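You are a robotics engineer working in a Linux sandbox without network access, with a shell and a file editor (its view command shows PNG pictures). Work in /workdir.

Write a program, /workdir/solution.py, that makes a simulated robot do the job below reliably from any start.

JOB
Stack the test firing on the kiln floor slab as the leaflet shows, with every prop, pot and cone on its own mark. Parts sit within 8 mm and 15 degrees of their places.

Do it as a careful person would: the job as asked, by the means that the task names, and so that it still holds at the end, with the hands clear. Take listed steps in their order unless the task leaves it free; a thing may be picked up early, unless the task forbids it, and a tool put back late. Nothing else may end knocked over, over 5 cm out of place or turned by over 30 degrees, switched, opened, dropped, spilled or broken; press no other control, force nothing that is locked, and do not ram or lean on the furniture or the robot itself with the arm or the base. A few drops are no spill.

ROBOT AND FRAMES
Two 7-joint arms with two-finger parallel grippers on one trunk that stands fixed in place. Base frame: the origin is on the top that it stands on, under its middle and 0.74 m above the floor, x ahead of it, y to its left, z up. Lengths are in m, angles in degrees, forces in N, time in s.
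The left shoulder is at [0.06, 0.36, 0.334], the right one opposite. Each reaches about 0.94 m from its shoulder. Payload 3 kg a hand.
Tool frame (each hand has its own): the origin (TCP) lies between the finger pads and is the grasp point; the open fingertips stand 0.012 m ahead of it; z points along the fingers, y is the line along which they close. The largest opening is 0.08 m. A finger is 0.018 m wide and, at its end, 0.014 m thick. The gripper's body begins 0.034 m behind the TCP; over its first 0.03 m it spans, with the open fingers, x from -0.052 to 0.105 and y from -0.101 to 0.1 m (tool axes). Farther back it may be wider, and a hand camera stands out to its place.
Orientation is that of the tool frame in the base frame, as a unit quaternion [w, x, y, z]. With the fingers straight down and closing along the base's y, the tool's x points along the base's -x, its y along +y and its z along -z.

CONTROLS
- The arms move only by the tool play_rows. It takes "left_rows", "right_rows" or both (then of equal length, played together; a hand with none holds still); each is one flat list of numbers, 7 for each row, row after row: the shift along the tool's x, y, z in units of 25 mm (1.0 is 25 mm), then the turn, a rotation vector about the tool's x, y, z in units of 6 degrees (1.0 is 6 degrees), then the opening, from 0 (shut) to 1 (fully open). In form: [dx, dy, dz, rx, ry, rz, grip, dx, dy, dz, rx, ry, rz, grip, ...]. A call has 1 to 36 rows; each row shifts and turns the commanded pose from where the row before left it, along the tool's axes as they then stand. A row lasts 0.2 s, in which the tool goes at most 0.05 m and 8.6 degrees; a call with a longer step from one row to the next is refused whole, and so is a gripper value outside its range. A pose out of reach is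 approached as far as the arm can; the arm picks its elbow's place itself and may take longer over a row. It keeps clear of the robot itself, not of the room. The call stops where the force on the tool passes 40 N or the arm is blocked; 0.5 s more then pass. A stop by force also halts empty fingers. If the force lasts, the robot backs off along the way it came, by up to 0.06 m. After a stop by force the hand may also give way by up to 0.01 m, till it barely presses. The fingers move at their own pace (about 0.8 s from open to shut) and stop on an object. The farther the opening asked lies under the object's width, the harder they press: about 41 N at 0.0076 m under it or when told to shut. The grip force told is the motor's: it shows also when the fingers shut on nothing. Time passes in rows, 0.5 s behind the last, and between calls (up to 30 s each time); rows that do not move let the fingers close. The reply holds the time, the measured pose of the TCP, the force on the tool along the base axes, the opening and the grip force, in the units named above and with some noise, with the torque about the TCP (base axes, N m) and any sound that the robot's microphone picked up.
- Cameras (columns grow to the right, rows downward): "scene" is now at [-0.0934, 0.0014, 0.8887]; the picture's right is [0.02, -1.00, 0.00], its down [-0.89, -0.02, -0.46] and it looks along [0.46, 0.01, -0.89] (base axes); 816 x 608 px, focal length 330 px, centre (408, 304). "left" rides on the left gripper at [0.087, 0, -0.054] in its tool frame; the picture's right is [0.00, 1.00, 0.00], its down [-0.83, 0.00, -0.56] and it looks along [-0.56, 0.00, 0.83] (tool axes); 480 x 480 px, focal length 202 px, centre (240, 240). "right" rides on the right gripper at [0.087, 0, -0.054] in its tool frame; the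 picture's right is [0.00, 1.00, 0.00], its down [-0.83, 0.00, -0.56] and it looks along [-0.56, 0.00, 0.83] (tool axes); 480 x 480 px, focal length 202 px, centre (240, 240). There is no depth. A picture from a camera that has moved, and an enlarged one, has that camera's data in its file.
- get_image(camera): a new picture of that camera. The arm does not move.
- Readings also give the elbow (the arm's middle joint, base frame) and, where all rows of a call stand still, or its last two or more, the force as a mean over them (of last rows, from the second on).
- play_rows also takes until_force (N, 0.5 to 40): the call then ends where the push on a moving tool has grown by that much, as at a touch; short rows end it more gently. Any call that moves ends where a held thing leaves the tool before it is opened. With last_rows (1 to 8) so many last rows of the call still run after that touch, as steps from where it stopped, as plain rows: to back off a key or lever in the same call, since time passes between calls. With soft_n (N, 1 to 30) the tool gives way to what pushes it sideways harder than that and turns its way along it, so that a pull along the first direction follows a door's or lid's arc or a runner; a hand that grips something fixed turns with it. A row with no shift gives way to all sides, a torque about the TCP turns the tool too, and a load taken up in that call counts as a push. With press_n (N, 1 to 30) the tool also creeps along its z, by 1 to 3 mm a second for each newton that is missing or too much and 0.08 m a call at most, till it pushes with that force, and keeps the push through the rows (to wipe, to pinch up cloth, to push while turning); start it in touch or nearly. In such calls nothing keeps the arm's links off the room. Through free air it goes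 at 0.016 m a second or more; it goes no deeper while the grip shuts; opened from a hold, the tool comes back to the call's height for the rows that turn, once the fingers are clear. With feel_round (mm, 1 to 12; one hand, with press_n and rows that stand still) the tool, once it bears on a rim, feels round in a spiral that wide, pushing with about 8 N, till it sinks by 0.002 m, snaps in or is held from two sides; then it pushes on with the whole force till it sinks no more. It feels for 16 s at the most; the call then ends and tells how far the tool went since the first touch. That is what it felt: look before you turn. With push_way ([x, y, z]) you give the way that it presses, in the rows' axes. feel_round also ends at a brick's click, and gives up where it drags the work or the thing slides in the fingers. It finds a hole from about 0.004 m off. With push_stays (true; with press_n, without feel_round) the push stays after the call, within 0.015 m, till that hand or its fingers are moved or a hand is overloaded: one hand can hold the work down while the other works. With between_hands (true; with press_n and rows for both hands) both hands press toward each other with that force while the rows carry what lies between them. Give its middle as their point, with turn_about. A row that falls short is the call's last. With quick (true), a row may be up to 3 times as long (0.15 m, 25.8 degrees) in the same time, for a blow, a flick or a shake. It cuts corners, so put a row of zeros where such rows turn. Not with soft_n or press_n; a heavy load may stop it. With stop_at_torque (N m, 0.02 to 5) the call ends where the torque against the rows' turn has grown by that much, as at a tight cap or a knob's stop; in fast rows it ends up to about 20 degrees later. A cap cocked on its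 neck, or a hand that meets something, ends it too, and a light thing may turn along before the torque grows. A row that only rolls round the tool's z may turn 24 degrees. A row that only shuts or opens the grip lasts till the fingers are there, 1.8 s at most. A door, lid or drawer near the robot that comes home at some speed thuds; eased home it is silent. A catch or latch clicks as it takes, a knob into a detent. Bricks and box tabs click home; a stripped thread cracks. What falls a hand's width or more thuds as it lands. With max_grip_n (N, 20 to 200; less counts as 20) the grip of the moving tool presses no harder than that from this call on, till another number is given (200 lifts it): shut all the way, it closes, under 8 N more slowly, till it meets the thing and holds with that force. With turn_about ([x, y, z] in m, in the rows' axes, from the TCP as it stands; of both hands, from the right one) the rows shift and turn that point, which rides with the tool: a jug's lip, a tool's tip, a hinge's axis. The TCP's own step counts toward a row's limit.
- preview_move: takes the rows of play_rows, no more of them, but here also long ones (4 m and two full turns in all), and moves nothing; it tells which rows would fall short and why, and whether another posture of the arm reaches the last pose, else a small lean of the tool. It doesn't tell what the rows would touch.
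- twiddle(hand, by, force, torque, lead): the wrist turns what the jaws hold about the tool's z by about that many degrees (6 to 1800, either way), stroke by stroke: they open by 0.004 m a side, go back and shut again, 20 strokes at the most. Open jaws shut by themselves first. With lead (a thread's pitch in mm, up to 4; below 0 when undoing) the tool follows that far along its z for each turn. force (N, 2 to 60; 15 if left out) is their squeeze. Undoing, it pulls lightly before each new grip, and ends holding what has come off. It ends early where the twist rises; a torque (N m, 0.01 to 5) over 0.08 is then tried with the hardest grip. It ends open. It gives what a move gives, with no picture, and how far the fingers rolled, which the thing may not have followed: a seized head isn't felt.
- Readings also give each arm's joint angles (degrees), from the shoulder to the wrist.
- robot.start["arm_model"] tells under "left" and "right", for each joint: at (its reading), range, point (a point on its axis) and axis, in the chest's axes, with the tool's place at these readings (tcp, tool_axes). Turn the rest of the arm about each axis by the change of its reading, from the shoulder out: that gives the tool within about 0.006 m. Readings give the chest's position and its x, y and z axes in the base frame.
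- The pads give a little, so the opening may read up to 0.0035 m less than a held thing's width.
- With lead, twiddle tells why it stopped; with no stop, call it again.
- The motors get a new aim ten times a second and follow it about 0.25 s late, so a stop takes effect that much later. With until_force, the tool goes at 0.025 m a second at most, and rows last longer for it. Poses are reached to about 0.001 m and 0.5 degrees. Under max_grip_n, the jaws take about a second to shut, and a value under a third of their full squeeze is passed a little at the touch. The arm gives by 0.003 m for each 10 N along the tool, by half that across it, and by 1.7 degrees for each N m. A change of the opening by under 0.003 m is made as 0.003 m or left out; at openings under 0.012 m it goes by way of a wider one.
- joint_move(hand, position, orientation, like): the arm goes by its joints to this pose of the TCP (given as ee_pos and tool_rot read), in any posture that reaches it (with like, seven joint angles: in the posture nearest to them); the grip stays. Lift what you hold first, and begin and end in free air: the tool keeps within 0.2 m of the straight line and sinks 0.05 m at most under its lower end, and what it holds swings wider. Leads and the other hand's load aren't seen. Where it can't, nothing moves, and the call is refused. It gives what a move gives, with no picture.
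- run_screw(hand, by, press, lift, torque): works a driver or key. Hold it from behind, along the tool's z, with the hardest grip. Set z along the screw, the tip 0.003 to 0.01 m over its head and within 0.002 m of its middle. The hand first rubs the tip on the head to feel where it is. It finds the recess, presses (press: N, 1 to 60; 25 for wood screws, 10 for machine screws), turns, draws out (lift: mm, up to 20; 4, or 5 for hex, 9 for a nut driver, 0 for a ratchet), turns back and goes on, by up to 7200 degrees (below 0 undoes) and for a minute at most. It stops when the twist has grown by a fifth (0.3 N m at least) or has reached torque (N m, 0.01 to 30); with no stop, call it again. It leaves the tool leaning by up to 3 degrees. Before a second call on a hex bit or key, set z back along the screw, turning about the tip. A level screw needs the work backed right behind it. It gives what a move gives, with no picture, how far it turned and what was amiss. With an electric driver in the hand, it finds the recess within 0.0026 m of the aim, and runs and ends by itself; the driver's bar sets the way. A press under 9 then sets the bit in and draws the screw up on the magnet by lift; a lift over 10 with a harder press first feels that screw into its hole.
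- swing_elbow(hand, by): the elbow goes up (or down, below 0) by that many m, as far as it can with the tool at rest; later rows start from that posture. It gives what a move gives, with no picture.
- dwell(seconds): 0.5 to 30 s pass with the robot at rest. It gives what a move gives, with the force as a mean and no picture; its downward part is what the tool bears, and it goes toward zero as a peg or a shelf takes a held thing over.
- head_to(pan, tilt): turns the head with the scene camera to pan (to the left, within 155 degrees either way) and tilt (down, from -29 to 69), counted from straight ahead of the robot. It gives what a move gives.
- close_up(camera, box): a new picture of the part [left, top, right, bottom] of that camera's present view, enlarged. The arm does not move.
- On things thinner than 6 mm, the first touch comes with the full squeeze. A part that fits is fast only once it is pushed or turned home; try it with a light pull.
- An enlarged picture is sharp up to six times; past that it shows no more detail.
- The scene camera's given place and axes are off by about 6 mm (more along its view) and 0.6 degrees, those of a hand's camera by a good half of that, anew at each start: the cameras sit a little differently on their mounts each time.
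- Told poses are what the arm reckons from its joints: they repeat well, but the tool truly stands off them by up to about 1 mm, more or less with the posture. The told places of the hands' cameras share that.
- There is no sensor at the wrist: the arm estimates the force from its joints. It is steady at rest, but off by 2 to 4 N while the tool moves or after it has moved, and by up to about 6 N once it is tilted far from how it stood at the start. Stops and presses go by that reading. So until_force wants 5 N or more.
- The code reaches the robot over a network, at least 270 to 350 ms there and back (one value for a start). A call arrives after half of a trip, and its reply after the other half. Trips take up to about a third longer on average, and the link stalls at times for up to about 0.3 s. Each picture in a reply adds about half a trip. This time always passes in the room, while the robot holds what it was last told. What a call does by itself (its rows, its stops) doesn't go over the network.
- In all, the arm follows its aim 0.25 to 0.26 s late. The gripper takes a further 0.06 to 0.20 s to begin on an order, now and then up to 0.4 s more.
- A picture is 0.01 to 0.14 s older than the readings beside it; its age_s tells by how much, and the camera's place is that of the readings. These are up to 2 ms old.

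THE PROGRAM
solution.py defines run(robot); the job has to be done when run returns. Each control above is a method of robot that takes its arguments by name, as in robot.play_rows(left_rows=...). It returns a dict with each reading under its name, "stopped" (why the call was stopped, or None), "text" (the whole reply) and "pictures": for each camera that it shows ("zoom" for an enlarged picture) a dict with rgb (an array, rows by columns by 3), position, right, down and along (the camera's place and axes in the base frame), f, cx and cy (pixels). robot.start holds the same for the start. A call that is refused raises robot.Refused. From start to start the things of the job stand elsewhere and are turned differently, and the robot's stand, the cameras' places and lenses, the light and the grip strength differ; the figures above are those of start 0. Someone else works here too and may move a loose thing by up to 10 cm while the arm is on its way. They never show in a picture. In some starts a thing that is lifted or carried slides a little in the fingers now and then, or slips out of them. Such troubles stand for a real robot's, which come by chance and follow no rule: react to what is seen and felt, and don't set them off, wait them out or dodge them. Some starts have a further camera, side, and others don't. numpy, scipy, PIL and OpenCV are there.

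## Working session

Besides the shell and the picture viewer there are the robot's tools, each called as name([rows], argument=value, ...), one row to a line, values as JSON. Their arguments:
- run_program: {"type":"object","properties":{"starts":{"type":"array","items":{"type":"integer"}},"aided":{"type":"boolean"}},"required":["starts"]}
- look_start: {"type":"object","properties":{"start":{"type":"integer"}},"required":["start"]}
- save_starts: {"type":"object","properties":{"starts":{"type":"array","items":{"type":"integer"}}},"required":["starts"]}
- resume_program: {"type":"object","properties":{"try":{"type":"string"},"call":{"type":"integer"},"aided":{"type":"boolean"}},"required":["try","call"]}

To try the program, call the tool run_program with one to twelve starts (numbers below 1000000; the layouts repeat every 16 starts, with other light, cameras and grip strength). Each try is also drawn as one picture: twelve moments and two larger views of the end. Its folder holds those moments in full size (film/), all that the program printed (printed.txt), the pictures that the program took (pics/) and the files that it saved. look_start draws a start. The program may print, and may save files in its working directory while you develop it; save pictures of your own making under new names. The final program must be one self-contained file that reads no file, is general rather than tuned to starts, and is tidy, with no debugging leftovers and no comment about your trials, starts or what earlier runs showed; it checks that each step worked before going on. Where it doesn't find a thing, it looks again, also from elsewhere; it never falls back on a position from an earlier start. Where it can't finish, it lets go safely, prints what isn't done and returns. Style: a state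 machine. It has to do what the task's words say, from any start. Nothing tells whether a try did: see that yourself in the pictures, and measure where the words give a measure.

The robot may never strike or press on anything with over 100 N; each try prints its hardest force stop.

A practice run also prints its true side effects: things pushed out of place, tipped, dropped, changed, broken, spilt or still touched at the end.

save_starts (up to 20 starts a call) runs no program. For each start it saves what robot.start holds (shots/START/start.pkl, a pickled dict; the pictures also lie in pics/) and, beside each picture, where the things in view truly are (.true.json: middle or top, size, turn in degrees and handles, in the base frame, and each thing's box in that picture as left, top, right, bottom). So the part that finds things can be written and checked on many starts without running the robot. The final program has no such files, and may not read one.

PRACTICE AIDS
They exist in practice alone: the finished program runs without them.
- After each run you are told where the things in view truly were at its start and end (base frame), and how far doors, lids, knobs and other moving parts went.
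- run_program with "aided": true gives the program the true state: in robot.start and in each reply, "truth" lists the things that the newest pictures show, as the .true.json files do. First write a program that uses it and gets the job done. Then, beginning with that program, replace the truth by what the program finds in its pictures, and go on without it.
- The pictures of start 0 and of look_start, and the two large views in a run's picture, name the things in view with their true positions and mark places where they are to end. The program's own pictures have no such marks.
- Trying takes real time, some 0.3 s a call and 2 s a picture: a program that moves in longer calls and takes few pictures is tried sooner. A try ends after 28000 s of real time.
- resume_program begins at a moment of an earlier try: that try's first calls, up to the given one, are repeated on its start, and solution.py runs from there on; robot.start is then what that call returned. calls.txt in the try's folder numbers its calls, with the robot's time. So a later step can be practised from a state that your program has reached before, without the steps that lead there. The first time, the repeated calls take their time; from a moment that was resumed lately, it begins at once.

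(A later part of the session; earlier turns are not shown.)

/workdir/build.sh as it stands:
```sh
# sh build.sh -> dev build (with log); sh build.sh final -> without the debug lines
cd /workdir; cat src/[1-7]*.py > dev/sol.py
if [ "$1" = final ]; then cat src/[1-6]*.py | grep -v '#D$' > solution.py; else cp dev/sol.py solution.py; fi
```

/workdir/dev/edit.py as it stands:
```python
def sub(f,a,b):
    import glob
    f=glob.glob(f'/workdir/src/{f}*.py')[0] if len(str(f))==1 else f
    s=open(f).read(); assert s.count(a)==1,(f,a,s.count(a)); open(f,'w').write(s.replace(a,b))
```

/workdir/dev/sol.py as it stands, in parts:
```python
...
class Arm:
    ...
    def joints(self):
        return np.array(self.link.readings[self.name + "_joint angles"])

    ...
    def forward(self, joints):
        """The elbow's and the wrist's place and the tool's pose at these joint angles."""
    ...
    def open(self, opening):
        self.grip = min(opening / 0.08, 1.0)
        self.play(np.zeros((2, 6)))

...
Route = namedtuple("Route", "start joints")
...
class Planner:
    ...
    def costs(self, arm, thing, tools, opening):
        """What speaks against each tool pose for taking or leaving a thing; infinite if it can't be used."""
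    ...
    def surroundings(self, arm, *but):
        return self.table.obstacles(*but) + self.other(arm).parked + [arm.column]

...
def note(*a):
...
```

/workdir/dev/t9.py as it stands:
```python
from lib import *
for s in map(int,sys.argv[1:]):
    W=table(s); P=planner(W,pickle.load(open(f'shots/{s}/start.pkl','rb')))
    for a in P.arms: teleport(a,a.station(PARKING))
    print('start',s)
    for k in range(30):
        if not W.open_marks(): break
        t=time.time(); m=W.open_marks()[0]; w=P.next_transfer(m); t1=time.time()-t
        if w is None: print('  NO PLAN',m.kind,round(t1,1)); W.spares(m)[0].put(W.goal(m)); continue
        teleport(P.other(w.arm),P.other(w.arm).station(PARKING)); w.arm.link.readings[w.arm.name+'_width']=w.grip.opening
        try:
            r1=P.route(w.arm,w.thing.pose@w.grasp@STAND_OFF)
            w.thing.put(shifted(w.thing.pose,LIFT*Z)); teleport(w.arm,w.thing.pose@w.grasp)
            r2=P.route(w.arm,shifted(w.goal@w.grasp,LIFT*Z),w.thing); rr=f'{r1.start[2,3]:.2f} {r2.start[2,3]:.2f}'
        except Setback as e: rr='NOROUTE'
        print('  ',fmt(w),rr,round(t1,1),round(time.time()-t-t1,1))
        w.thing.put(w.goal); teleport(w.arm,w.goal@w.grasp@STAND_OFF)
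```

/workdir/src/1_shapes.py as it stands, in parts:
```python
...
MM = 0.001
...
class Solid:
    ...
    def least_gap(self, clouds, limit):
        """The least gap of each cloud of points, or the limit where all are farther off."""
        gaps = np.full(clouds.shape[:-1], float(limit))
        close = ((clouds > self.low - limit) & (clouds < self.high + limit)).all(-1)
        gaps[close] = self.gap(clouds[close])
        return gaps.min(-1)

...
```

```bash
cd /workdir && cat > /tmp/e.py <<'E'
import sys; sys.path.insert(0,'/workdir/dev')
from edit import sub
sub(4,'''    def rooms(self, joints, tools, opening, obstacles, load=np.empty((0, 3))):
        """For each posture, the room left to the table and to each obstacle beyond its margin."""''',
'''    def crowding(self, joints, tools, opening, obstacles, load=np.empty((0, 3))):
        """For each posture, a cost that grows near the table and the obstacles; infinite within their margins."""''')
sub(4,'''            rooms.append(room - margin)
        return np.transpose(rooms)''','''            rooms.append(room - margin)
        rooms, softness = np.transpose(rooms), np.minimum([0] + [one.margin for one in obstacles], 0)
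        return np.where(rooms > 0, 1.5 * np.maximum(1 - (rooms + softness) / 0.015, 0) ** 2, np.inf).sum(1)''')
sub(4,'''            close = ((low < solid.high + margin + 0.02) & (high > solid.low - margin - 0.02)).all(1)''','''            limit = max(margin, 0) + 0.02
            close = ((low < solid.high + limit) & (high > solid.low - limit)).all(1)''')
sub(4,'''solid.least_gap(points[close], margin + 0.02)]''','''solid.least_gap(points[close], limit)]''')
sub(4,'''part.least_gap(local, margin + 0.02) for''','''part.least_gap(local, limit) for''')
sub(5,'''            rooms = arm.rooms(joints[usable], tools[usable], opening, obstacles)
            costs[usable] += (np.where(rooms > 0, 1.5 * np.clip(1 - rooms / 0.012, 0, 1) ** 2, np.inf).sum(1)
''','''            costs[usable] += (arm.crowding(joints[usable], tools[usable], opening, obstacles)
''')
sub(5,'''(arm.rooms(joints, tools, 0.08, self.surroundings(arm)).min(1) > 0.015)''','''(arm.crowding(joints, tools, 0.08, self.surroundings(arm)) == 0)''')
sub(5,'''best, most = None, 0.0''','''best, least = None, np.inf''')
sub(5,'''            room = arm.rooms(joints, arm.forward(joints)[2], arm.width, obstacles, load).min()
            if room > most + 2 * MM * (best is not None):''','''            cost = arm.crowding(joints, arm.forward(joints)[2], arm.width, obstacles, load).max()
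            if cost < 0.7 * least:''')
sub(5,'''                best, most = Route(start, np.linspace(first, last, legs + 1)[1:]), room
            if most > 0.016:
                break
        note("route", arm.name, best and best.start[2, 3], most / MM)  #D''','''                best, least = Route(start, np.linspace(first, last, legs + 1)[1:]), cost
            if least == 0:
                break
        note("route", arm.name, best and best.start[2, 3], least)  #D''')
sub(3,'''Obstacle(solid, solid.corners, -8 * MM)''','''Obstacle(solid, solid.corners, -0.025)''')
sub(3,'''Obstacle = namedtuple("Obstacle", "solid skin margin")''','''# An obstacle with a margin below zero is soft, and may be brushed where there is no other way.
Obstacle = namedtuple("Obstacle", "solid skin margin")''')
E
python3 /tmp/e.py && sh build.sh && (python3 dev/t9.py 1 7 4 > /tmp/a.txt & python3 dev/t9.py 10 9 > /tmp/b.txt; wait; cat /tmp/a.txt /tmp/b.txt | cut -c1-150)
```

```text
start 1
   <left blue cost 0.3 pitch 0 at [0.0 0.0 5.0] open 43 goal (441.9 57.7 38.0 yaw-105 tilt0.0) MARK> 0.42 0.15 0.5 0.0
  NO PLAN green 0.4
   <left prop cost 0.2 pitch 0 at [0.0 0.0 13.0] open 38 goal (406.1 15.6 48.0 yaw-0 tilt0.0) MARK> 0.11 0.15 0.5 0.0
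   <right prop cost 0.1 pitch 0 at [0.0 0.0 13.0] open 38 goal (496.5 50.8 48.0 yaw0 tilt0.0) MARK> 0.42 0.09 0.3 0.0
   <right prop cost 0.1 pitch 0 at [0.0 0.0 13.0] open 38 goal (481.8 -45.0 48.0 yaw150 tilt0.0) MARK> 0.13 0.09 0.2 0.0
   <left shelf cost 0.3 pitch 0 at [40.3 23.2 -3.3] open 69 goal (461.5 7.1 82.0 yaw-9 tilt0.0) MARK> 0.42 0.12 0.3 0.0
   <right holder cost 2.7 pitch 0 at [0.0 0.0 3.7] open 38 goal (507.0 0.2 94.0 yaw-9 tilt0.0) MARK> 0.42 0.12 0.2 0.0
   <right teal cost 1.2 pitch 0 at [0.0 -0.0 -5.5] open 22 goal (511.5 29.8 120.5 yaw-45 tilt0.0) MARK> 0.17 0.08 0.5 0.0
   <left white cost 1.8 pitch 0 at [0.0 -0.0 -5.5] open 22 goal (507.0 0.2 120.5 yaw-45 tilt0.0) MARK> 0.42 0.21 0.3 0.1
   <left pink cost 1.7 pitch 0 at [0.0 -0.0 -5.5] open 22 goal (502.4 -29.5 120.5 yaw-30 tilt0.0) MARK> 0.18 0.21 0.3 0.1
   <right yellow cost 0.5 pitch 0 at [0.0 0.0 0.0] open 44 goal (442.2 52.6 107.0 yaw105 tilt0.0) MARK> 0.42 0.08 0.5 0.0
   <right red cost 0.1 pitch 0 at [0.0 0.0 13.0] open 48 goal (429.4 -30.4 105.0 yaw180 tilt0.0) MARK> 0.18 0.21 0.7 0.1
start 7
   <left blue cost 0.5 pitch 15 at [0.0 0.0 5.0] open 43 goal (417.5 52.2 38.0 yaw-0 tilt0.0) MARK> 0.42 0.12 0.4 0.0
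   <left green cost 0.7 pitch 0 at [0.0 -0.0 -4.8] open 44 goal (426.8 -41.3 41.5 yaw-135 tilt0.0) MARK> 0.11 0.12 0.2 0.0
   <left prop cost 0.2 pitch 0 at [0.0 0.0 13.0] open 38 goal (393.3 2.6 48.0 yaw45 tilt0.0) MARK> 0.10 0.15 0.4 0.0
   <right prop cost 0.1 pitch 0 at [0.0 0.0 13.0] open 38 goal (472.1 59.1 48.0 yaw0 tilt0.0) MARK> 0.42 0.09 0.2 0.0
   <right prop cost 0.1 pitch 0 at [0.0 0.0 13.0] open 38 goal (481.7 -37.4 48.0 yaw180 tilt0.0) MARK> 0.13 0.09 0.2 0.0
   <left shelf cost 0.3 pitch 0 at [44.9 12.0 -3.3] open 69 goal (449.0 8.1 82.0 yaw6 tilt0.0) MARK> 0.42 0.12 0.3 0.0
   <right holder cost 2.9 pitch 0 at [0.0 0.0 3.7] open 38 goal (494.8 12.7 94.0 yaw6 tilt0.0) MARK> 0.42 0.07 0.1 0.0
   <right teal cost 1.2 pitch 0 at [0.0 -0.0 -5.5] open 22 goal (491.8 42.5 120.5 yaw15 tilt0.0) MARK> 0.17 0.08 0.5 0.0
   <left white cost 1.8 pitch 0 at [0.0 0.0 -5.5] open 22 goal (494.8 12.7 120.5 yaw-30 tilt0.0) MARK> 0.42 0.21 0.3 0.0
   <left pink cost 1.7 pitch 0 at [0.0 -0.0 -5.5] open 22 goal (497.8 -17.2 120.5 yaw-30 tilt0.0) MARK> 0.18 0.21 0.4 0.1
   <right yellow cost 6.4 pitch 30 at [-4.0 0.0 0.0] open 44 goal (495.1 303.3 26.0 yaw-147 tilt90.0@123) spot> 0.42 0.07 7.4 0.0
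   <left yellow cost 3.7 pitch -38 at [-4.0 0.0 0.0] open 44 goal (475.7 203.8 30.0 yaw-147 tilt0.0) spot> 0.42 0.08 1.9 0.0
   <right yellow cost 0.4 pitch 0 at [0.0 0.0 0.0] open 44 goal (419.0 47.3 107.0 yaw-42 tilt0.0) MARK> 0.42 0.12 0.7 0.0
   <left red cost 1.2 pitch -15 at [0.0 0.0 13.0] open 48 goal (437.0 303.3 28.0 yaw-92 tilt0.0) spot> 0.42 0.12 2.1 0.0
   <right red cost 0.2 pitch 0 at [0.0 0.0 13.0] open 48 goal (427.3 -36.3 105.0 yaw-2 tilt0.0) MARK> 0.42 0.21 0.4 0.1
start 4
   <right blue cost 0.2 pitch 0 at [0.0 0.0 5.0] open 43 goal (435.8 36.0 38.0 yaw75 tilt0.0) MARK> 0.42 0.07 0.8 0.0
   <left green cost 4.0 pitch -30 at [-4.0 0.0 -4.8] open 44 goal (531.2 294.3 32.5 yaw-83 tilt0.0) spot> 0.42 0.07 1.8 0.0
   <left green cost 1.0 pitch 0 at [0.0 0.0 -4.8] open 44 goal (422.0 -57.0 41.5 yaw112 tilt0.0) MARK> 0.12 0.12 0.4 0.0
   <left prop cost 0.4 pitch 0 at [0.0 0.0 13.0] open 38 goal (400.2 -6.3 48.0 yaw45 tilt0.0) MARK> 0.10 0.15 0.7 0.0
   <right prop cost 0.1 pitch 0 at [0.0 0.0 13.0] open 38 goal (490.4 29.4 48.0 yaw-0 tilt0.0) MARK> 0.42 0.09 0.5 0.0
   <right prop cost 0.1 pitch 0 at [0.0 0.0 13.0] open 38 goal (476.2 -66.6 48.0 yaw135 tilt0.0) MARK> 0.13 0.09 0.3 0.0
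   <left shelf cost 0.3 pitch 0 at [40.3 23.2 -3.3] open 69 goal (455.6 -14.5 82.0 yaw-8 tilt0.0) MARK> 0.42 0.12 0.4 0.0
   <right holder cost 2.8 pitch 0 at [0.0 0.0 3.7] open 38 goal (501.1 -21.2 94.0 yaw-8 tilt0.0) MARK> 0.42 0.12 0.2 0.0
   <left teal cost 1.3 pitch 0 at [0.0 -0.0 -5.5] open 22 goal (505.5 8.4 120.5 yaw15 tilt0.0) MARK> 0.42 0.12 0.4 0.0
   <left white cost 1.7 pitch 0 at [0.0 -0.0 -5.5] open 22 goal (501.1 -21.2 120.5 yaw-45 tilt0.0) MARK> 0.18 0.21 0.3 0.1
   <left pink cost 1.6 pitch 0 at [0.0 -0.0 -5.5] open 22 goal (496.7 -50.9 120.5 yaw-30 tilt0.0) MARK> 0.18 0.21 0.3 0.1
   <right yellow cost 0.4 pitch 0 at [0.0 0.0 0.0] open 44 goal (436.0 30.9 107.0 yaw105 tilt0.0) MARK> 0.42 0.08 0.7 0.0
   <right red cost 2.4 pitch -15 at [-4.0 -0.0 13.0] open 48 goal (492.0 294.3 26.4 yaw0 tilt81.0@1) spot> 0.18 0.07 5.7 0.0
   <left red cost 1.3 pitch -15 at [0.0 0.0 13.0] open 48 goal (590.0 313.9 28.0 yaw-59 tilt0.0) spot> 0.42 0.12 1.5 0.0
   <left red cost 0.2 pitch 0 at [0.0 0.0 13.0] open 48 goal (423.7 -52.2 105.0 yaw-59 tilt0.0) MARK> 0.12 0.25 0.2 0.1
start 10
   <right blue cost 0.2 pitch 0 at [0.0 0.0 5.0] open 43 goal (390.3 123.8 38.0 yaw135 tilt0.0) MARK> 0.42 0.08 1.0 0.0
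   <right green cost 1.3 pitch 15 at [-0.0 -0.0 -4.8] open 44 goal (400.2 30.3 41.5 yaw150 tilt0.0) MARK> 0.11 0.08 0.5 0.0
   <right prop cost 0.1 pitch 0 at [0.0 0.0 13.0] open 38 goal (366.4 74.0 48.0 yaw120 tilt0.0) MARK> 0.10 0.15 0.3 0.0
   <right prop cost 0.1 pitch 0 at [0.0 0.0 13.0] open 38 goal (444.9 131.1 48.0 yaw0 tilt0.0) MARK> 0.13 0.09 0.2 0.0
   <right prop cost 0.2 pitch 0 at [0.0 0.0 13.0] open 38 goal (455.1 34.6 48.0 yaw150 tilt0.0) MARK> 0.13 0.09 0.2 0.0
   <left shelf cost 0.4 pitch 0 at [44.9 12.0 -3.3] open 69 goal (422.1 79.9 82.0 yaw6 tilt0.0) MARK> 0.42 0.08 0.4 0.0
   <left holder cost 2.7 pitch 0 at [0.0 0.0 3.7] open 38 goal (467.9 84.7 94.0 yaw6 tilt0.0) MARK> 0.15 0.12 0.2 0.0
   <left teal cost 1.3 pitch 0 at [0.0 0.0 -5.5] open 22 goal (464.7 114.6 120.5 yaw-30 tilt0.0) MARK> 0.17 0.15 0.6 0.0
   <left white cost 1.8 pitch 0 at [0.0 0.0 -5.5] open 22 goal (467.9 84.7 120.5 yaw-15 tilt0.0) MARK> 0.18 0.21 0.3 0.1
   <left pink cost 1.8 pitch 0 at [0.0 0.0 -5.5] open 22 goal (471.0 54.9 120.5 yaw-30 tilt0.0) MARK> 0.18 0.21 0.3 0.1
  NO PLAN yellow 0.4
   <left red cost 0.1 pitch 0 at [0.0 0.0 13.0] open 48 goal (400.7 35.4 105.0 yaw75 tilt0.0) MARK> 0.18 0.25 0.3 0.1
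start 9
   <right blue cost 0.2 pitch 0 at [0.0 0.0 5.0] open 43 goal (421.4 66.8 38.0 yaw60 tilt0.0) MARK> 0.42 0.08 0.6 0.0
   <left green cost 4.0 pitch -30 at [-4.0 -0.0 -4.8] open 44 goal (451.6 210.2 32.5 yaw-92 tilt0.0) spot> 0.42 0.12 2.5 0.0
   <right green cost 0.9 pitch 0 at [-0.0 0.0 -4.8] open 44 goal (434.2 -26.3 41.5 yaw148 tilt0.0) MARK> 0.42 0.12 0.5 0.0
   <right prop cost 0.1 pitch 0 at [0.0 0.0 13.0] open 38 goal (399.1 16.3 48.0 yaw165 tilt0.0) MARK> 0.10 0.15 0.4 0.0
   <right prop cost 0.1 pitch 0 at [0.0 0.0 13.0] open 38 goal (475.6 75.8 48.0 yaw-0 tilt0.0) MARK> 0.13 0.09 0.3 0.0
   <right prop cost 0.1 pitch 0 at [0.0 0.0 13.0] open 38 goal (488.9 -20.3 48.0 yaw150 tilt0.0) MARK> 0.13 0.09 0.2 0.0
   <left shelf cost 0.3 pitch 0 at [40.3 23.2 -3.3] open 69 goal (454.5 23.9 82.0 yaw8 tilt0.0) MARK> 0.42 0.12 0.3 0.0
   <left holder cost 5.6 pitch 0 at [0.0 0.0 6.5] open 38 goal (500.1 30.2 94.0 yaw8 tilt0.0) MARK> 0.15 0.12 0.2 0.0
   <left teal cost 1.1 pitch 0 at [0.0 -0.0 -5.5] open 22 goal (496.0 59.9 120.5 yaw30 tilt0.0) MARK> 0.17 0.15 0.5 0.0
   <left white cost 1.7 pitch 0 at [0.0 -0.0 -5.5] open 22 goal (500.1 30.2 120.5 yaw-45 tilt0.0) MARK> 0.18 0.21 0.3 0.0
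   <left pink cost 1.9 pitch 0 at [0.0 -0.0 -5.5] open 22 goal (504.2 0.5 120.5 yaw-0 tilt0.0) MARK> 0.18 0.21 0.3 0.0
   <left yellow cost 4.1 pitch 0 at [-4.0 -0.0 0.0] open 44 goal (611.1 308.3 26.0 yaw-4 tilt90.0@86) spot> 0.18 0.07 9.7 0.0
   <left yellow cost 3.3 pitch -30 at [-4.0 -0.0 0.0] open 44 goal (611.1 308.3 30.0 yaw-94 tilt0.0) spot> 0.10 0.08 2.7 0.0
   <left yellow cost 0.4 pitch 0 at [0.0 0.0 0.0] open 44 goal (423.0 62.0 107.0 yaw-94 tilt0.0) MARK> 0.12 0.18 0.3 0.1
   <left red cost 0.2 pitch 0 at [0.0 0.0 13.0] open 48 goal (434.5 -21.3 105.0 yaw0 tilt0.0) MARK> 0.18 0.21 1.0 0.1
```

```bash
cd /workdir && cat > /tmp/e.py <<'E'
import pickle,glob
for f in glob.glob('/workdir/dev/table*.pkl'):
    d=pickle.load(open(f,'rb'))
    if d['fixed'][1]: d['fixed'][1]=(*d['fixed'][1][:2],-0.025)
    pickle.dump(d,open(f,'wb'))
E
python3 /tmp/e.py; (python3 dev/t9.py 1 > /tmp/a.txt & python3 dev/t9.py 10 > /tmp/b.txt; wait; cat /tmp/a.txt /tmp/b.txt | cut -c1-150 | grep -E "green|yellow|NO")
```

```text
   <left green cost 7.7 pitch 38 at [0.0 0.0 0.5] open 44 goal (577.9 -185.5 32.5 yaw30 tilt0.0) spot> 0.12 0.21 2.2 0.1
   <left green cost 0.7 pitch 0 at [-0.0 0.0 -4.8] open 44 goal (427.7 -35.2 41.5 yaw60 tilt0.0) MARK> 0.12 0.08 0.5 0.0
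   <right yellow cost 0.5 pitch 0 at [0.0 0.0 0.0] open 44 goal (442.2 52.6 107.0 yaw105 tilt0.0) MARK> 0.42 0.08 0.5 0.0
   <right green cost 1.3 pitch 15 at [-0.0 -0.0 -4.8] open 44 goal (400.2 30.3 41.5 yaw150 tilt0.0) MARK> 0.11 0.08 0.5 0.0
   <left yellow cost 6.9 pitch 45 at [0.0 0.0 5.0] open 44 goal (586.0 152.8 21.0 yaw-60 tilt0.0) spot> 0.18 0.21 2.6 0.1
   <right yellow cost 0.4 pitch 0 at [0.0 0.0 0.0] open 44 goal (391.8 118.9 107.0 yaw-15 tilt0.0) MARK> 0.42 0.21 0.7 0.1
```

run_program(starts=[3,19,9,10,0,4], aided=true)

```text
start 3: the program ran to its end; ended at 722 s after 467 calls; force stops 0; side effects: none; picture: runs/013_start3/film.png
truly, at the start (base frame, m): kiln floor slab middle [0.45, 0.023, 0.009], turned 88.0 degrees; kiln prop middle [0.612, -0.359, 0.03], turned -161.0 degrees; kiln prop middle [0.689, -0.156, 0.03], turned -64.0 degrees; kiln prop middle [0.635, -0.203, 0.039], turned 127.0 degrees; round kiln shelf middle [0.47, -0.231, 0.033], turned 91.0 degrees; green bud vase middle [0.647, 0.068, 0.024], turned 33.0 degrees; blue test beaker middle [0.612, -0.03, 0.02], turned -133.0 degrees; red thumb pot middle [0.469, 0.408, 0.019], turned 52.0 degrees; yellow brush jar middle [0.666, 0.352, 0.021], turned 29.0 degrees; cone holder middle [0.357, 0.276, 0.017], turned -73.0 degrees; pink firing cone middle [0.588, 0.243, 0.037], turned 90.0 degrees; white firing cone middle [0.587, 0.298, 0.037], turned 90.0 degrees; teal firing cone middle [0.588, 0.188, 0.037], turned 90.0 degrees; test ware board middle [0.488, 0.242, 0.005], turned 90.0 degrees; kiln furniture board middle [0.512, -0.23, 0.015], turned 91.0 degrees; yellow painting shirt middle [0.261, 0.48, 0.033], its own corners (two of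 the hem, then the upper outer ends) [[0.345, 0.49, 0.002], [0.275, 0.476, 0.001], [0.216, 0.578, 0.001], [0.321, 0.406, 0.001]], the middle of its top edge [0.174, 0.506, 0.002], 21% lying open
truly, at the end (base frame, m): kiln floor slab middle [0.45, 0.023, 0.009], turned 88.0 degrees; kiln prop middle [0.476, -0.026, 0.048], turned 48.0 degrees; kiln prop middle [0.479, 0.071, 0.048], turned 25.0 degrees; kiln prop middle [0.394, 0.026, 0.048], turned -173.0 degrees; round kiln shelf middle [0.449, 0.023, 0.082], turned 88.0 degrees; green bud vase middle [0.422, -0.023, 0.042], turned -57.0 degrees; blue test beaker middle [0.425, 0.071, 0.038], turned -104.0 degrees; red thumb pot middle [0.422, -0.018, 0.105], turned 38.0 degrees; yellow brush jar middle [0.424, 0.065, 0.107], turned -106.0 degrees; cone holder middle [0.494, 0.022, 0.094], turned 88.0 degrees; pink firing cone middle [0.493, -0.008, 0.119], turned 60.0 degrees; white firing cone middle [0.494, 0.022, 0.119], turned 29.0 degrees; teal firing cone middle [0.495, 0.052, 0.119], turned 119.0 degrees
Setback: the teal cone did not go down on its place
Setback: the teal cone did not go down on its place
The test firing is stacked.

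start 19: the program ran to its end; ended at 643 s after 423 calls; force stops 0; side effects: none; picture: runs/013_start19/film.png
truly, at the start (base frame, m): kiln floor slab middle [0.45, 0.023, 0.009], turned 88.0 degrees; kiln prop middle [0.612, -0.359, 0.03], turned -161.0 degrees; kiln prop middle [0.689, -0.156, 0.03], turned -64.0 degrees; kiln prop middle [0.635, -0.203, 0.039], turned 127.0 degrees; round kiln shelf middle [0.47, -0.231, 0.033], turned 91.0 degrees; green bud vase middle [0.647, 0.068, 0.024], turned 33.0 degrees; blue test beaker middle [0.612, -0.03, 0.02], turned -133.0 degrees; red thumb pot middle [0.469, 0.408, 0.019], turned 52.0 degrees; yellow brush jar middle [0.666, 0.351, 0.021], turned 29.0 degrees; cone holder middle [0.357, 0.276, 0.017], turned -73.0 degrees; pink firing cone middle [0.588, 0.243, 0.037], turned 90.0 degrees; white firing cone middle [0.587, 0.298, 0.037], turned 90.0 degrees; teal firing cone middle [0.588, 0.188, 0.037], turned 90.0 degrees; kiln furniture board middle [0.512, -0.23, 0.015], turned 91.0 degrees; test ware board middle [0.488, 0.242, 0.005], turned 90.0 degrees; firing leaflet middle [0.225, -0.001, 0.133], turned 91.0 degrees
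truly, at the end (base frame, m): kiln floor slab middle [0.45, 0.023, 0.009], turned 88.0 degrees; kiln prop middle [0.476, -0.027, 0.048], turned -131.0 degrees; kiln prop middle [0.48, 0.07, 0.048], turned 25.0 degrees; kiln prop middle [0.394, 0.026, 0.048], turned -173.0 degrees; round kiln shelf middle [0.451, 0.023, 0.082], turned 88.0 degrees; green bud vase middle [0.42, -0.022, 0.042], turned -161.0 degrees; blue test beaker middle [0.425, 0.072, 0.038], turned 122.0 degrees; red thumb pot middle [0.424, -0.018, 0.105], turned -84.0 degrees; yellow brush jar middle [0.427, 0.065, 0.107], turned 73.0 degrees; cone holder middle [0.497, 0.021, 0.094], turned 87.0 degrees; pink firing cone middle [0.496, -0.009, 0.119], turned 60.0 degrees; white firing cone middle [0.496, 0.021, 0.119], turned 25.0 degrees; teal firing cone middle [0.498, 0.051, 0.119], turned 46.0 degrees
Setback: the left hand was stopped on its way
The test firing is stacked.

start 9: the program ran to its end; ended at 1122 s after 732 calls; force stops 1, the hardest at 40 N; side effects: none; picture: runs/013_start9/film.png
truly, at the start (base frame, m): kiln floor slab middle [0.455, 0.025, 0.009], turned 98.0 degrees; kiln prop middle [0.595, -0.381, 0.03], turned -49.0 degrees; kiln prop middle [0.669, -0.413, 0.03], turned 22.0 degrees; kiln prop middle [0.612, -0.229, 0.039], turned -83.0 degrees; round kiln shelf middle [0.458, -0.24, 0.033], turned 90.0 degrees; green bud vase middle [0.591, 0.401, 0.016], turned 2.0 degrees; blue test beaker middle [0.463, 0.257, 0.029], turned -149.0 degrees; red thumb pot middle [0.609, -0.008, 0.019], turned 125.0 degrees; yellow brush jar middle [0.699, 0.193, 0.015], turned 82.0 degrees; cone holder middle [0.662, 0.304, 0.014], turned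 104.0 degrees; pink firing cone middle [0.616, 0.248, 0.037], turned 91.0 degrees; white firing cone middle [0.615, 0.303, 0.037], turned 91.0 degrees; teal firing cone middle [0.616, 0.193, 0.037], turned 91.0 degrees; test ware board middle [0.516, 0.247, 0.005], turned 91.0 degrees; kiln furniture board middle [0.5, -0.24, 0.015], turned 90.0 degrees; yellow painting shirt middle [0.261, 0.48, 0.033], its own corners (two of the hem, then the upper outer ends) [[0.345, 0.489, 0.002], [0.275, 0.476, 0.001], [0.216, 0.578, 0.001], [0.321, 0.406, 0.001]], the middle of its top edge [0.174, 0.506, 0.002], 21% lying open
truly, at the end (base frame, m): kiln floor slab middle [0.455, 0.025, 0.009], turned 98.0 degrees; kiln prop middle [0.476, 0.077, 0.048], turned -49.0 degrees; kiln prop middle [0.489, -0.02, 0.048], turned 51.0 degrees; kiln prop middle [0.399, 0.017, 0.048], turned -97.0 degrees; round kiln shelf middle [0.455, 0.026, 0.082], turned 98.0 degrees; green bud vase middle [0.436, -0.026, 0.042], turned -84.0 degrees; blue test beaker middle [0.422, 0.068, 0.038], turned -29.0 degrees; red thumb pot middle [0.434, -0.019, 0.105], turned 139.0 degrees; yellow brush jar middle [0.423, 0.064, 0.107], turned 104.0 degrees; cone holder middle [0.501, 0.03, 0.094], turned 98.0 degrees; pink firing cone middle [0.504, 0.0, 0.119], turned -59.0 degrees; white firing cone middle [0.501, 0.03, 0.119], turned -30.0 degrees; teal firing cone middle [0.496, 0.059, 0.119], turned 122.0 degrees
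Setback: no way was found to put the cone holder down
The test firing is stacked.

start 10: the program ran to its end; ended at 578 s after 382 calls; force stops 0; side effects: none; picture: runs/013_start10/film.png
truly, at the start (base frame, m): kiln floor slab middle [0.422, 0.08, 0.009], turned 96.0 degrees; kiln prop middle [0.575, -0.348, 0.03], turned -153.0 degrees; kiln prop middle [0.624, -0.141, 0.03], turned -127.0 degrees; kiln prop middle [0.622, -0.24, 0.03], turned -15.0 degrees; round kiln shelf middle [0.403, -0.199, 0.033], turned 88.0 degrees; green bud vase middle [0.499, 0.309, 0.033], turned 122.0 degrees; blue test beaker middle [0.472, 0.246, 0.029], turned 165.0 degrees; red thumb pot middle [0.626, 0.352, 0.019], turned 29.0 degrees; yellow brush jar middle [0.23, 0.35, 0.021], turned -123.0 degrees; cone holder middle [0.582, 0.045, 0.008], turned -32.0 degrees; pink firing cone middle [0.55, 0.29, 0.037], turned 90.0 degrees; white firing cone middle [0.55, 0.345, 0.037], turned 90.0 degrees; teal firing cone middle [0.55, 0.235, 0.037], turned 90.0 degrees; kiln furniture board middle [0.445, -0.2, 0.015], turned 88.0 degrees; test ware board middle [0.45, 0.29, 0.005], turned 90.0 degrees; firing leaflet middle [0.176, 0.049, 0.133], turned 88.0 degrees
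truly, at the end (base frame, m): kiln floor slab middle [0.422, 0.08, 0.009], turned 96.0 degrees; kiln prop middle [0.454, 0.035, 0.048], turned 73.0 degrees; kiln prop middle [0.366, 0.075, 0.048], turned -8.0 degrees; kiln prop middle [0.445, 0.131, 0.048], turned 90.0 degrees; round kiln shelf middle [0.423, 0.079, 0.082], turned 96.0 degrees; green bud vase middle [0.4, 0.03, 0.042], turned -87.0 degrees; blue test beaker middle [0.391, 0.123, 0.038], turned -91.0 degrees; red thumb pot middle [0.626, 0.352, 0.019], turned 29.0 degrees; yellow brush jar middle [0.23, 0.35, 0.021], turned -123.0 degrees; cone holder middle [0.467, 0.082, 0.094], turned 97.0 degrees; pink firing cone middle [0.55, 0.29, 0.037], turned 90.0 degrees; white firing cone middle [0.587, 0.133, 0.028], turned -88.0 degrees; teal firing cone middle [0.463, 0.111, 0.119], turned -15.0 degrees
Setback: the white cone did not go down on its place
Setback: the white cone did not go down on its place
Setback: the white cone did not go down on its place
Setback: the white cone did not go down on its place
Setback: the white cone did not go down on its place
Setback: the white cone did not go down on its place
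Setback: the white cone did not go down on its place
Not done; not on their marks: white cone, pink cone, yellow jar, red pot.

start 0: the program ran to its end; ended at 752 s after 479 calls; force stops 0; side effects: none; picture: runs/013_start0/film.png
truly, at the start (base frame, m): kiln floor slab middle [0.362, 0.088, 0.009], turned 47.0 degrees; kiln prop middle [0.419, -0.195, 0.03], turned -84.0 degrees; kiln prop middle [0.343, -0.194, 0.039], turned -57.0 degrees; kiln prop middle [0.486, -0.135, 0.03], turned 128.0 degrees; round kiln shelf middle [0.186, -0.1, 0.033], turned 42.0 degrees; green bud vase middle [0.718, 0.126, 0.024], turned -117.0 degrees; blue test beaker middle [0.477, -0.044, 0.02], turned -62.0 degrees; red thumb pot middle [0.665, 0.331, 0.019], turned -37.0 degrees; yellow brush jar middle [0.57, -0.024, 0.021], turned -94.0 degrees; cone holder middle [0.534, 0.337, 0.017], turned 126.0 degrees; pink firing cone middle [0.616, 0.13, 0.037], turned 46.0 degrees; white firing cone middle [0.654, 0.169, 0.037], turned 46.0 degrees; teal firing cone middle [0.578, 0.09, 0.037], turned 46.0 degrees; test ware board middle [0.544, 0.199, 0.005], turned 46.0 degrees; firing leaflet middle [0.197, 0.225, 0.133], turned 45.0 degrees; yellow painting shirt middle [0.559, 0.543, 0.033], its own corners (two of the hem, then the upper outer ends) [[0.626, 0.491, 0.002], [0.566, 0.531, 0.001], [0.597, 0.644, 0.001], [0.549, 0.449, 0.001]], the middle of its top edge [0.516, 0.624, 0.002], 21% lying open
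truly, at the end (base frame, m): kiln floor slab middle [0.362, 0.088, 0.009], turned 47.0 degrees; kiln prop middle [0.349, 0.034, 0.048], turned -57.0 degrees; kiln prop middle [0.322, 0.126, 0.048], turned 68.0 degrees; round kiln shelf middle [0.363, 0.088, 0.082], turned 47.0 degrees; green bud vase middle [0.311, 0.072, 0.042], turned -132.0 degrees; blue test beaker middle [0.374, 0.141, 0.038], turned -137.0 degrees; red thumb pot middle [0.315, 0.074, 0.105], turned -7.0 degrees; yellow brush jar middle [0.372, 0.135, 0.107], turned -64.0 degrees; cone holder middle [0.397, 0.056, 0.094], turned 48.0 degrees; pink firing cone middle [0.377, 0.034, 0.119], turned 31.0 degrees; white firing cone middle [0.397, 0.056, 0.119], turned 76.0 degrees; teal firing cone middle [0.417, 0.078, 0.119], turned 31.0 degrees; yellow painting shirt middle [0.559, 0.543, 0.033], its own corners (two of the hem, then the upper outer ends) [[0.626, 0.491, 0.002], [0.566, 0.531, 0.001], [0.597, 0.644, 0.001], [0.549, 0.449, 0.001]], the middle of its top edge [0.516, 0.624, 0.002], 21% lying open
Setback: the white cone did not go down on its place
Setback: the white cone did not go down on its place
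The test firing is stacked.

start 4: the program ran to its end; ended at 831 s after 512 calls; force stops 0; side effects: none; picture: runs/013_start4/film.png
truly, at the start (base frame, m): kiln floor slab middle [0.455, -0.014, 0.009], turned 82.0 degrees; kiln prop middle [0.678, -0.223, 0.03], turned -99.0 degrees; kiln prop middle [0.632, -0.12, 0.03], turned -37.0 degrees; kiln prop middle [0.689, -0.16, 0.03], turned 85.0 degrees; round kiln shelf middle [0.466, -0.252, 0.033], turned 90.0 degrees; green bud vase middle [0.586, 0.402, 0.016], turned 7.0 degrees; blue test beaker middle [0.645, -0.061, 0.02], turned -74.0 degrees; red thumb pot middle [0.344, 0.303, 0.016], turned 84.0 degrees; yellow brush jar middle [0.443, 0.233, 0.03], turned -72.0 degrees; cone holder middle [0.616, 0.06, 0.008], turned -150.0 degrees; pink firing cone middle [0.625, 0.251, 0.037], turned 94.0 degrees; white firing cone middle [0.621, 0.306, 0.037], turned 94.0 degrees; teal firing cone middle [0.629, 0.196, 0.037], turned 94.0 degrees; test ware board middle [0.526, 0.244, 0.005], turned 94.0 degrees; kiln furniture board middle [0.508, -0.252, 0.015], turned 90.0 degrees; firing leaflet middle [0.235, -0.001, 0.133], turned 91.0 degrees
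truly, at the end (base frame, m): kiln floor slab middle [0.455, -0.014, 0.009], turned 82.0 degrees; kiln prop middle [0.475, -0.066, 0.048], turned 35.0 degrees; kiln prop middle [0.4, -0.006, 0.048], turned 68.0 degrees; kiln prop middle [0.491, 0.03, 0.048], turned 85.0 degrees; round kiln shelf middle [0.456, -0.014, 0.082], turned 81.0 degrees; green bud vase middle [0.422, -0.057, 0.042], turned -51.0 degrees; blue test beaker middle [0.435, 0.036, 0.038], turned -164.0 degrees; red thumb pot middle [0.425, -0.051, 0.105], turned 146.0 degrees; yellow brush jar middle [0.435, 0.031, 0.107], turned 34.0 degrees; cone holder middle [0.501, -0.023, 0.094], turned 81.0 degrees; pink firing cone middle [0.497, -0.052, 0.119], turned 35.0 degrees; white firing cone middle [0.501, -0.023, 0.119], turned 65.0 degrees; teal firing cone middle [0.506, 0.007, 0.119], turned 49.0 degrees
Setback: the pink cone did not go down on its place
Setback: the pink cone did not go down on its place
The test firing is stacked.
```

```bash
cd /workdir && cp solution.py dev/sol_013.py && grep -n -E "white" runs/013_start10/log.txt | head -3 && awk '/transfer <(left|right) white/{f=1} f' runs/013_start10/log.txt | head -60 | cut -c1-190
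```

```text
42:74 c52 p22 seek white 0.95 (549.8 345.3 37.0 yaw0 tilt0.0) ERR[-0.2 0.3 -0.0] tilt 0
210:370 c228 p95 transfer <left white cost 1.8 pitch 0 at [-0.0 0.0 -5.5] open 22 goal (466.0 83.4 119.9 yaw60 tilt0.0) MARK>
213:376 c233 p97 track white <(549.6 344.6 37.0 yaw0 tilt0.0) e0.99 c1.00 s1.00> [-0.1 -0.7 0.0] ERR[-0.4 -0.4 -0.0] tilt 0
370 c228 p95 transfer <left white cost 1.8 pitch 0 at [-0.0 0.0 -5.5] open 22 goal (466.0 83.4 119.9 yaw60 tilt0.0) MARK>
370 c228 p95 == APPROACH
373 c229 p95 route left 0.18 0.00
376 c233 p97 track white <(549.6 344.6 37.0 yaw0 tilt0.0) e0.99 c1.00 s1.00> [-0.1 -0.7 0.0] ERR[-0.4 -0.4 -0.0] tilt 0
376 c233 p97 review red <(626.1 352.8 19.0 yaw-0 tilt0.0) e0.86 c1.00 s1.00> 2.45 was ERR[-2.3 0.9 -0.0] tilt 0
376 c233 p97 == GRASP
383 c235 p97 width 12.10 12.50
385 c237 p98 follow white <(549.7 343.7 81.5 yaw0 tilt0.1) e0.88 c0.96 s0.49>  -0.08 [-0.0 0.2 -0.4] ERR[-0.3 -0.3 0.5] tilt 0
385 c237 p98 == CARRY
385 c237 p98 delivery <left white cost 3.3 pitch 0 at [-0.0 0.0 -5.5] open 22 goal (466.0 83.4 119.9 yaw60 tilt0.0) MARK>
385 c237 p98 route left 0.21 0.00
391 c239 p98 swing None [34.3 0.6 0.0 137.7 -0.1 41.6 -40.6] [16.4 0.7 18.0 137.8 -0.4 41.6 -40.5]
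392 c240 p98 glide None [1.0 -0.7 0.6]
392 c240 p98 == SET_DOWN
392 c241 p99 follow white <(467.3 82.7 164.7 yaw60 tilt0.1) e0.84 c0.94 s0.53>  -0.05 [-0.0 0.3 -0.8] ERR[0.3 -0.3 -0.3] tilt 0
392 c242 p100 realign holder <(466.6 83.5 93.4 yaw8 tilt0.0) e0.96 c0.91 s0.73> [0.6 0.1 0.0] ERR[-0.4 -0.5 -0.6] tilt 0
396 c244 p101 follow white <(465.0 88.4 137.1 yaw60 tilt5.9@105) e0.95 c0.92 s0.41> FREE 0.10 [-5.0 -0.0 2.6] ERR[-1.0 4.4 2.1] tilt 0
396 c245 p102 realign holder <(466.7 83.5 93.4 yaw8 tilt0.0) e0.99 c0.77 s0.41> [0.1 0.0 0.0] ERR[-0.3 -0.5 -0.6] tilt 0
400 c247 p102 glide stopped in row 4 (left hand): the force on the tool changed by as much as was asked; the commanded pose now lies on the row's line, as far along as the tool got [0.0 0.5 
400 c248 p103 follow white <(466.5 83.9 131.3 yaw60 tilt0.7) e0.90 c0.93 s0.42>  -0.08 [0.0 -0.3 0.1] ERR[-1.5 3.9 2.3] tilt 6
400 c248 p103 down [-0.2 0.4 11.4] [0.3 0.4 0.2]
402 c250 p104 follow white <(466.0 83.6 176.4 yaw60 tilt0.2) e0.96 c0.93 s0.52>  -0.06 [-0.0 -0.2 -0.2] ERR[-1.0 3.6 2.4] tilt 6
402 c250 p104 == CARRY
402 c250 p104 delivery <left white cost 4.8 pitch 0 at [-0.0 0.0 -5.5] open 22 goal (466.7 83.5 119.9 yaw60 tilt0.0) MARK>
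402 c250 p104 route left 0.17 0.00
406 c252 p104 == SET_DOWN
406 c253 p105 follow white <(466.6 83.6 165.4 yaw60 tilt0.3) e0.96 c0.94 s0.52>  -0.01 [0.0 0.2 0.1] ERR[-1.4 4.6 2.4] tilt 6
406 c254 p106 realign holder <(466.8 81.8 93.4 yaw8 tilt0.0) e0.90 c0.94 s0.62> [0.2 -1.7 0.0] ERR[-0.2 -0.2 -0.6] tilt 0
409 c256 p107 follow white <(466.7 83.3 210.2 yaw60 tilt0.2) e0.96 c0.93 s0.52>  -0.01 [-0.0 0.1 0.1] ERR[-1.3 4.3 2.2] tilt 6
409 c256 p107 == CARRY
409 c256 p107 delivery <left white cost 5.0 pitch 0 at [-0.0 0.0 -5.5] open 22 goal (526.6 -245.0 37.0 yaw-180 tilt0.0) spot>
409 c256 p107 route left 0.21 0.00
415 c258 p107 == SET_DOWN
415 c259 p108 follow white <(526.4 -244.5 82.6 yaw180 tilt0.2) e0.92 c0.94 s0.52>  -0.01 [0.0 0.4 0.6] ERR[-3.6 -2.5 2.6] tilt 6
418 c261 p109 follow white <(526.1 -245.3 42.4 yaw180 tilt0.1) e0.95 c0.93 s0.51>  -0.04 [0.0 -0.1 0.1] ERR[-3.9 -2.3 3.4] tilt 6
421 c262 p109 glide stopped in row 5 (left hand): the force on the tool changed by as much as was asked; the commanded pose now lies on the row's line, as far along as the tool got [0.1 -0.4
421 c263 p110 follow white <(526.8 -245.6 40.2 yaw180 tilt0.1) e0.96 c0.93 s0.52>  -0.06 [0.0 -0.2 -0.5] ERR[-3.2 -2.6 3.2] tilt 6
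421 c263 p110 down [0.2 -0.5 3.2] [0.1 1.2 3.2]
422 c265 p111 follow white <(526.3 -245.1 41.5 yaw180 tilt0.1) e0.93 c0.93 s0.52>  -0.05 [0.0 0.2 0.1] ERR[-3.7 -3.1 2.5] tilt 6
425 c266 p111 glide stopped in row 3 (left hand): the force on the tool changed by as much as was asked; the commanded pose now lies on the row's line, as far along as the tool got [-0.2 0.0
425 c267 p112 follow white <(526.4 -245.0 40.2 yaw180 tilt0.1) e0.93 c0.93 s0.52>  -0.04 [0.0 0.1 0.2] ERR[-3.6 -3.0 3.2] tilt 6
425 c267 p112 down [-0.2 0.1 3.2] [0.5 0.4 2.9]
426 c269 p113 follow white <(526.5 -245.0 42.4 yaw180 tilt0.0) e0.96 c0.93 s0.51>  -0.05 [0.0 -0.2 0.0] ERR[-3.5 -3.0 3.4] tilt 6
428 c270 p113 glide stopped in row 3 (left hand): the force on the tool changed by as much as was asked; the commanded pose now lies on the row's line, as far along as the tool got [0.1 -0.1
428 c271 p114 follow white <(526.6 -245.0 40.1 yaw180 tilt0.0) e0.97 c0.93 s0.52>  -0.01 [0.0 0.1 -0.3] ERR[-3.4 -2.0 3.1] tilt 6
428 c271 p114 down [0.0 0.0 3.1] [0.3 0.2 3.1]
428 c271 p114 SETBACK the white cone did not go down on its place
428 c271 p114 == RECOVER
433 c274 p115 follow white <(526.8 -245.4 85.3 yaw180 tilt0.0) e0.93 c0.94 s0.51>  -0.12 [0.0 -0.5 0.6] ERR[-3.2 -3.4 3.3] tilt 6
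433 c274 p115 == CARRY
433 c274 p115 delivery <left white cost 5.2 pitch 0 at [-0.0 0.0 -5.5] open 22 goal (526.6 -245.0 37.0 yaw-90 tilt0.0) spot>
433 c274 p115 route left 0.08 0.00
440 c275 p115 swing None [52.5 53.4 0.0 76.4 -1.4 44.3 -171.5] [49.8 53.4 3.7 76.4 -5.6 44.4 -169.0]
442 c276 p115 == SET_DOWN
442 c277 p116 follow white <(526.1 -245.2 82.0 yaw-90 tilt0.1) e0.97 c0.76 s0.49>  0.00 [0.0 0.1 -0.1] ERR[3.1 -3.2 3.0] tilt 6
445 c279 p117 follow white <(527.1 -245.0 42.9 yaw-90 tilt0.1) e0.98 c0.71 s0.49>  0.01 [0.0 0.1 0.1] ERR[3.1 -3.0 2.9] tilt 6
448 c280 p117 glide stopped in row 5 (left hand): the force on the tool changed by as much as was asked; the commanded pose now lies on the row's line, as far along as the tool got [0.4 -0.2
448 c281 p118 follow white <(526.9 -245.3 40.7 yaw-90 tilt0.1) e0.99 c0.71 s0.49>  0.01 [0.0 0.1 0.2] ERR[2.9 -3.3 3.7] tilt 5
448 c281 p118 down [0.3 -0.3 3.7] [0.3 -1.0 2.4]
450 c283 p119 follow white <(527.2 -245.3 41.7 yaw-90 tilt0.1) e0.92 c0.73 s0.52>  -0.00 [0.0 -0.1 -0.1] ERR[3.2 -3.3 3.7] tilt 5
```

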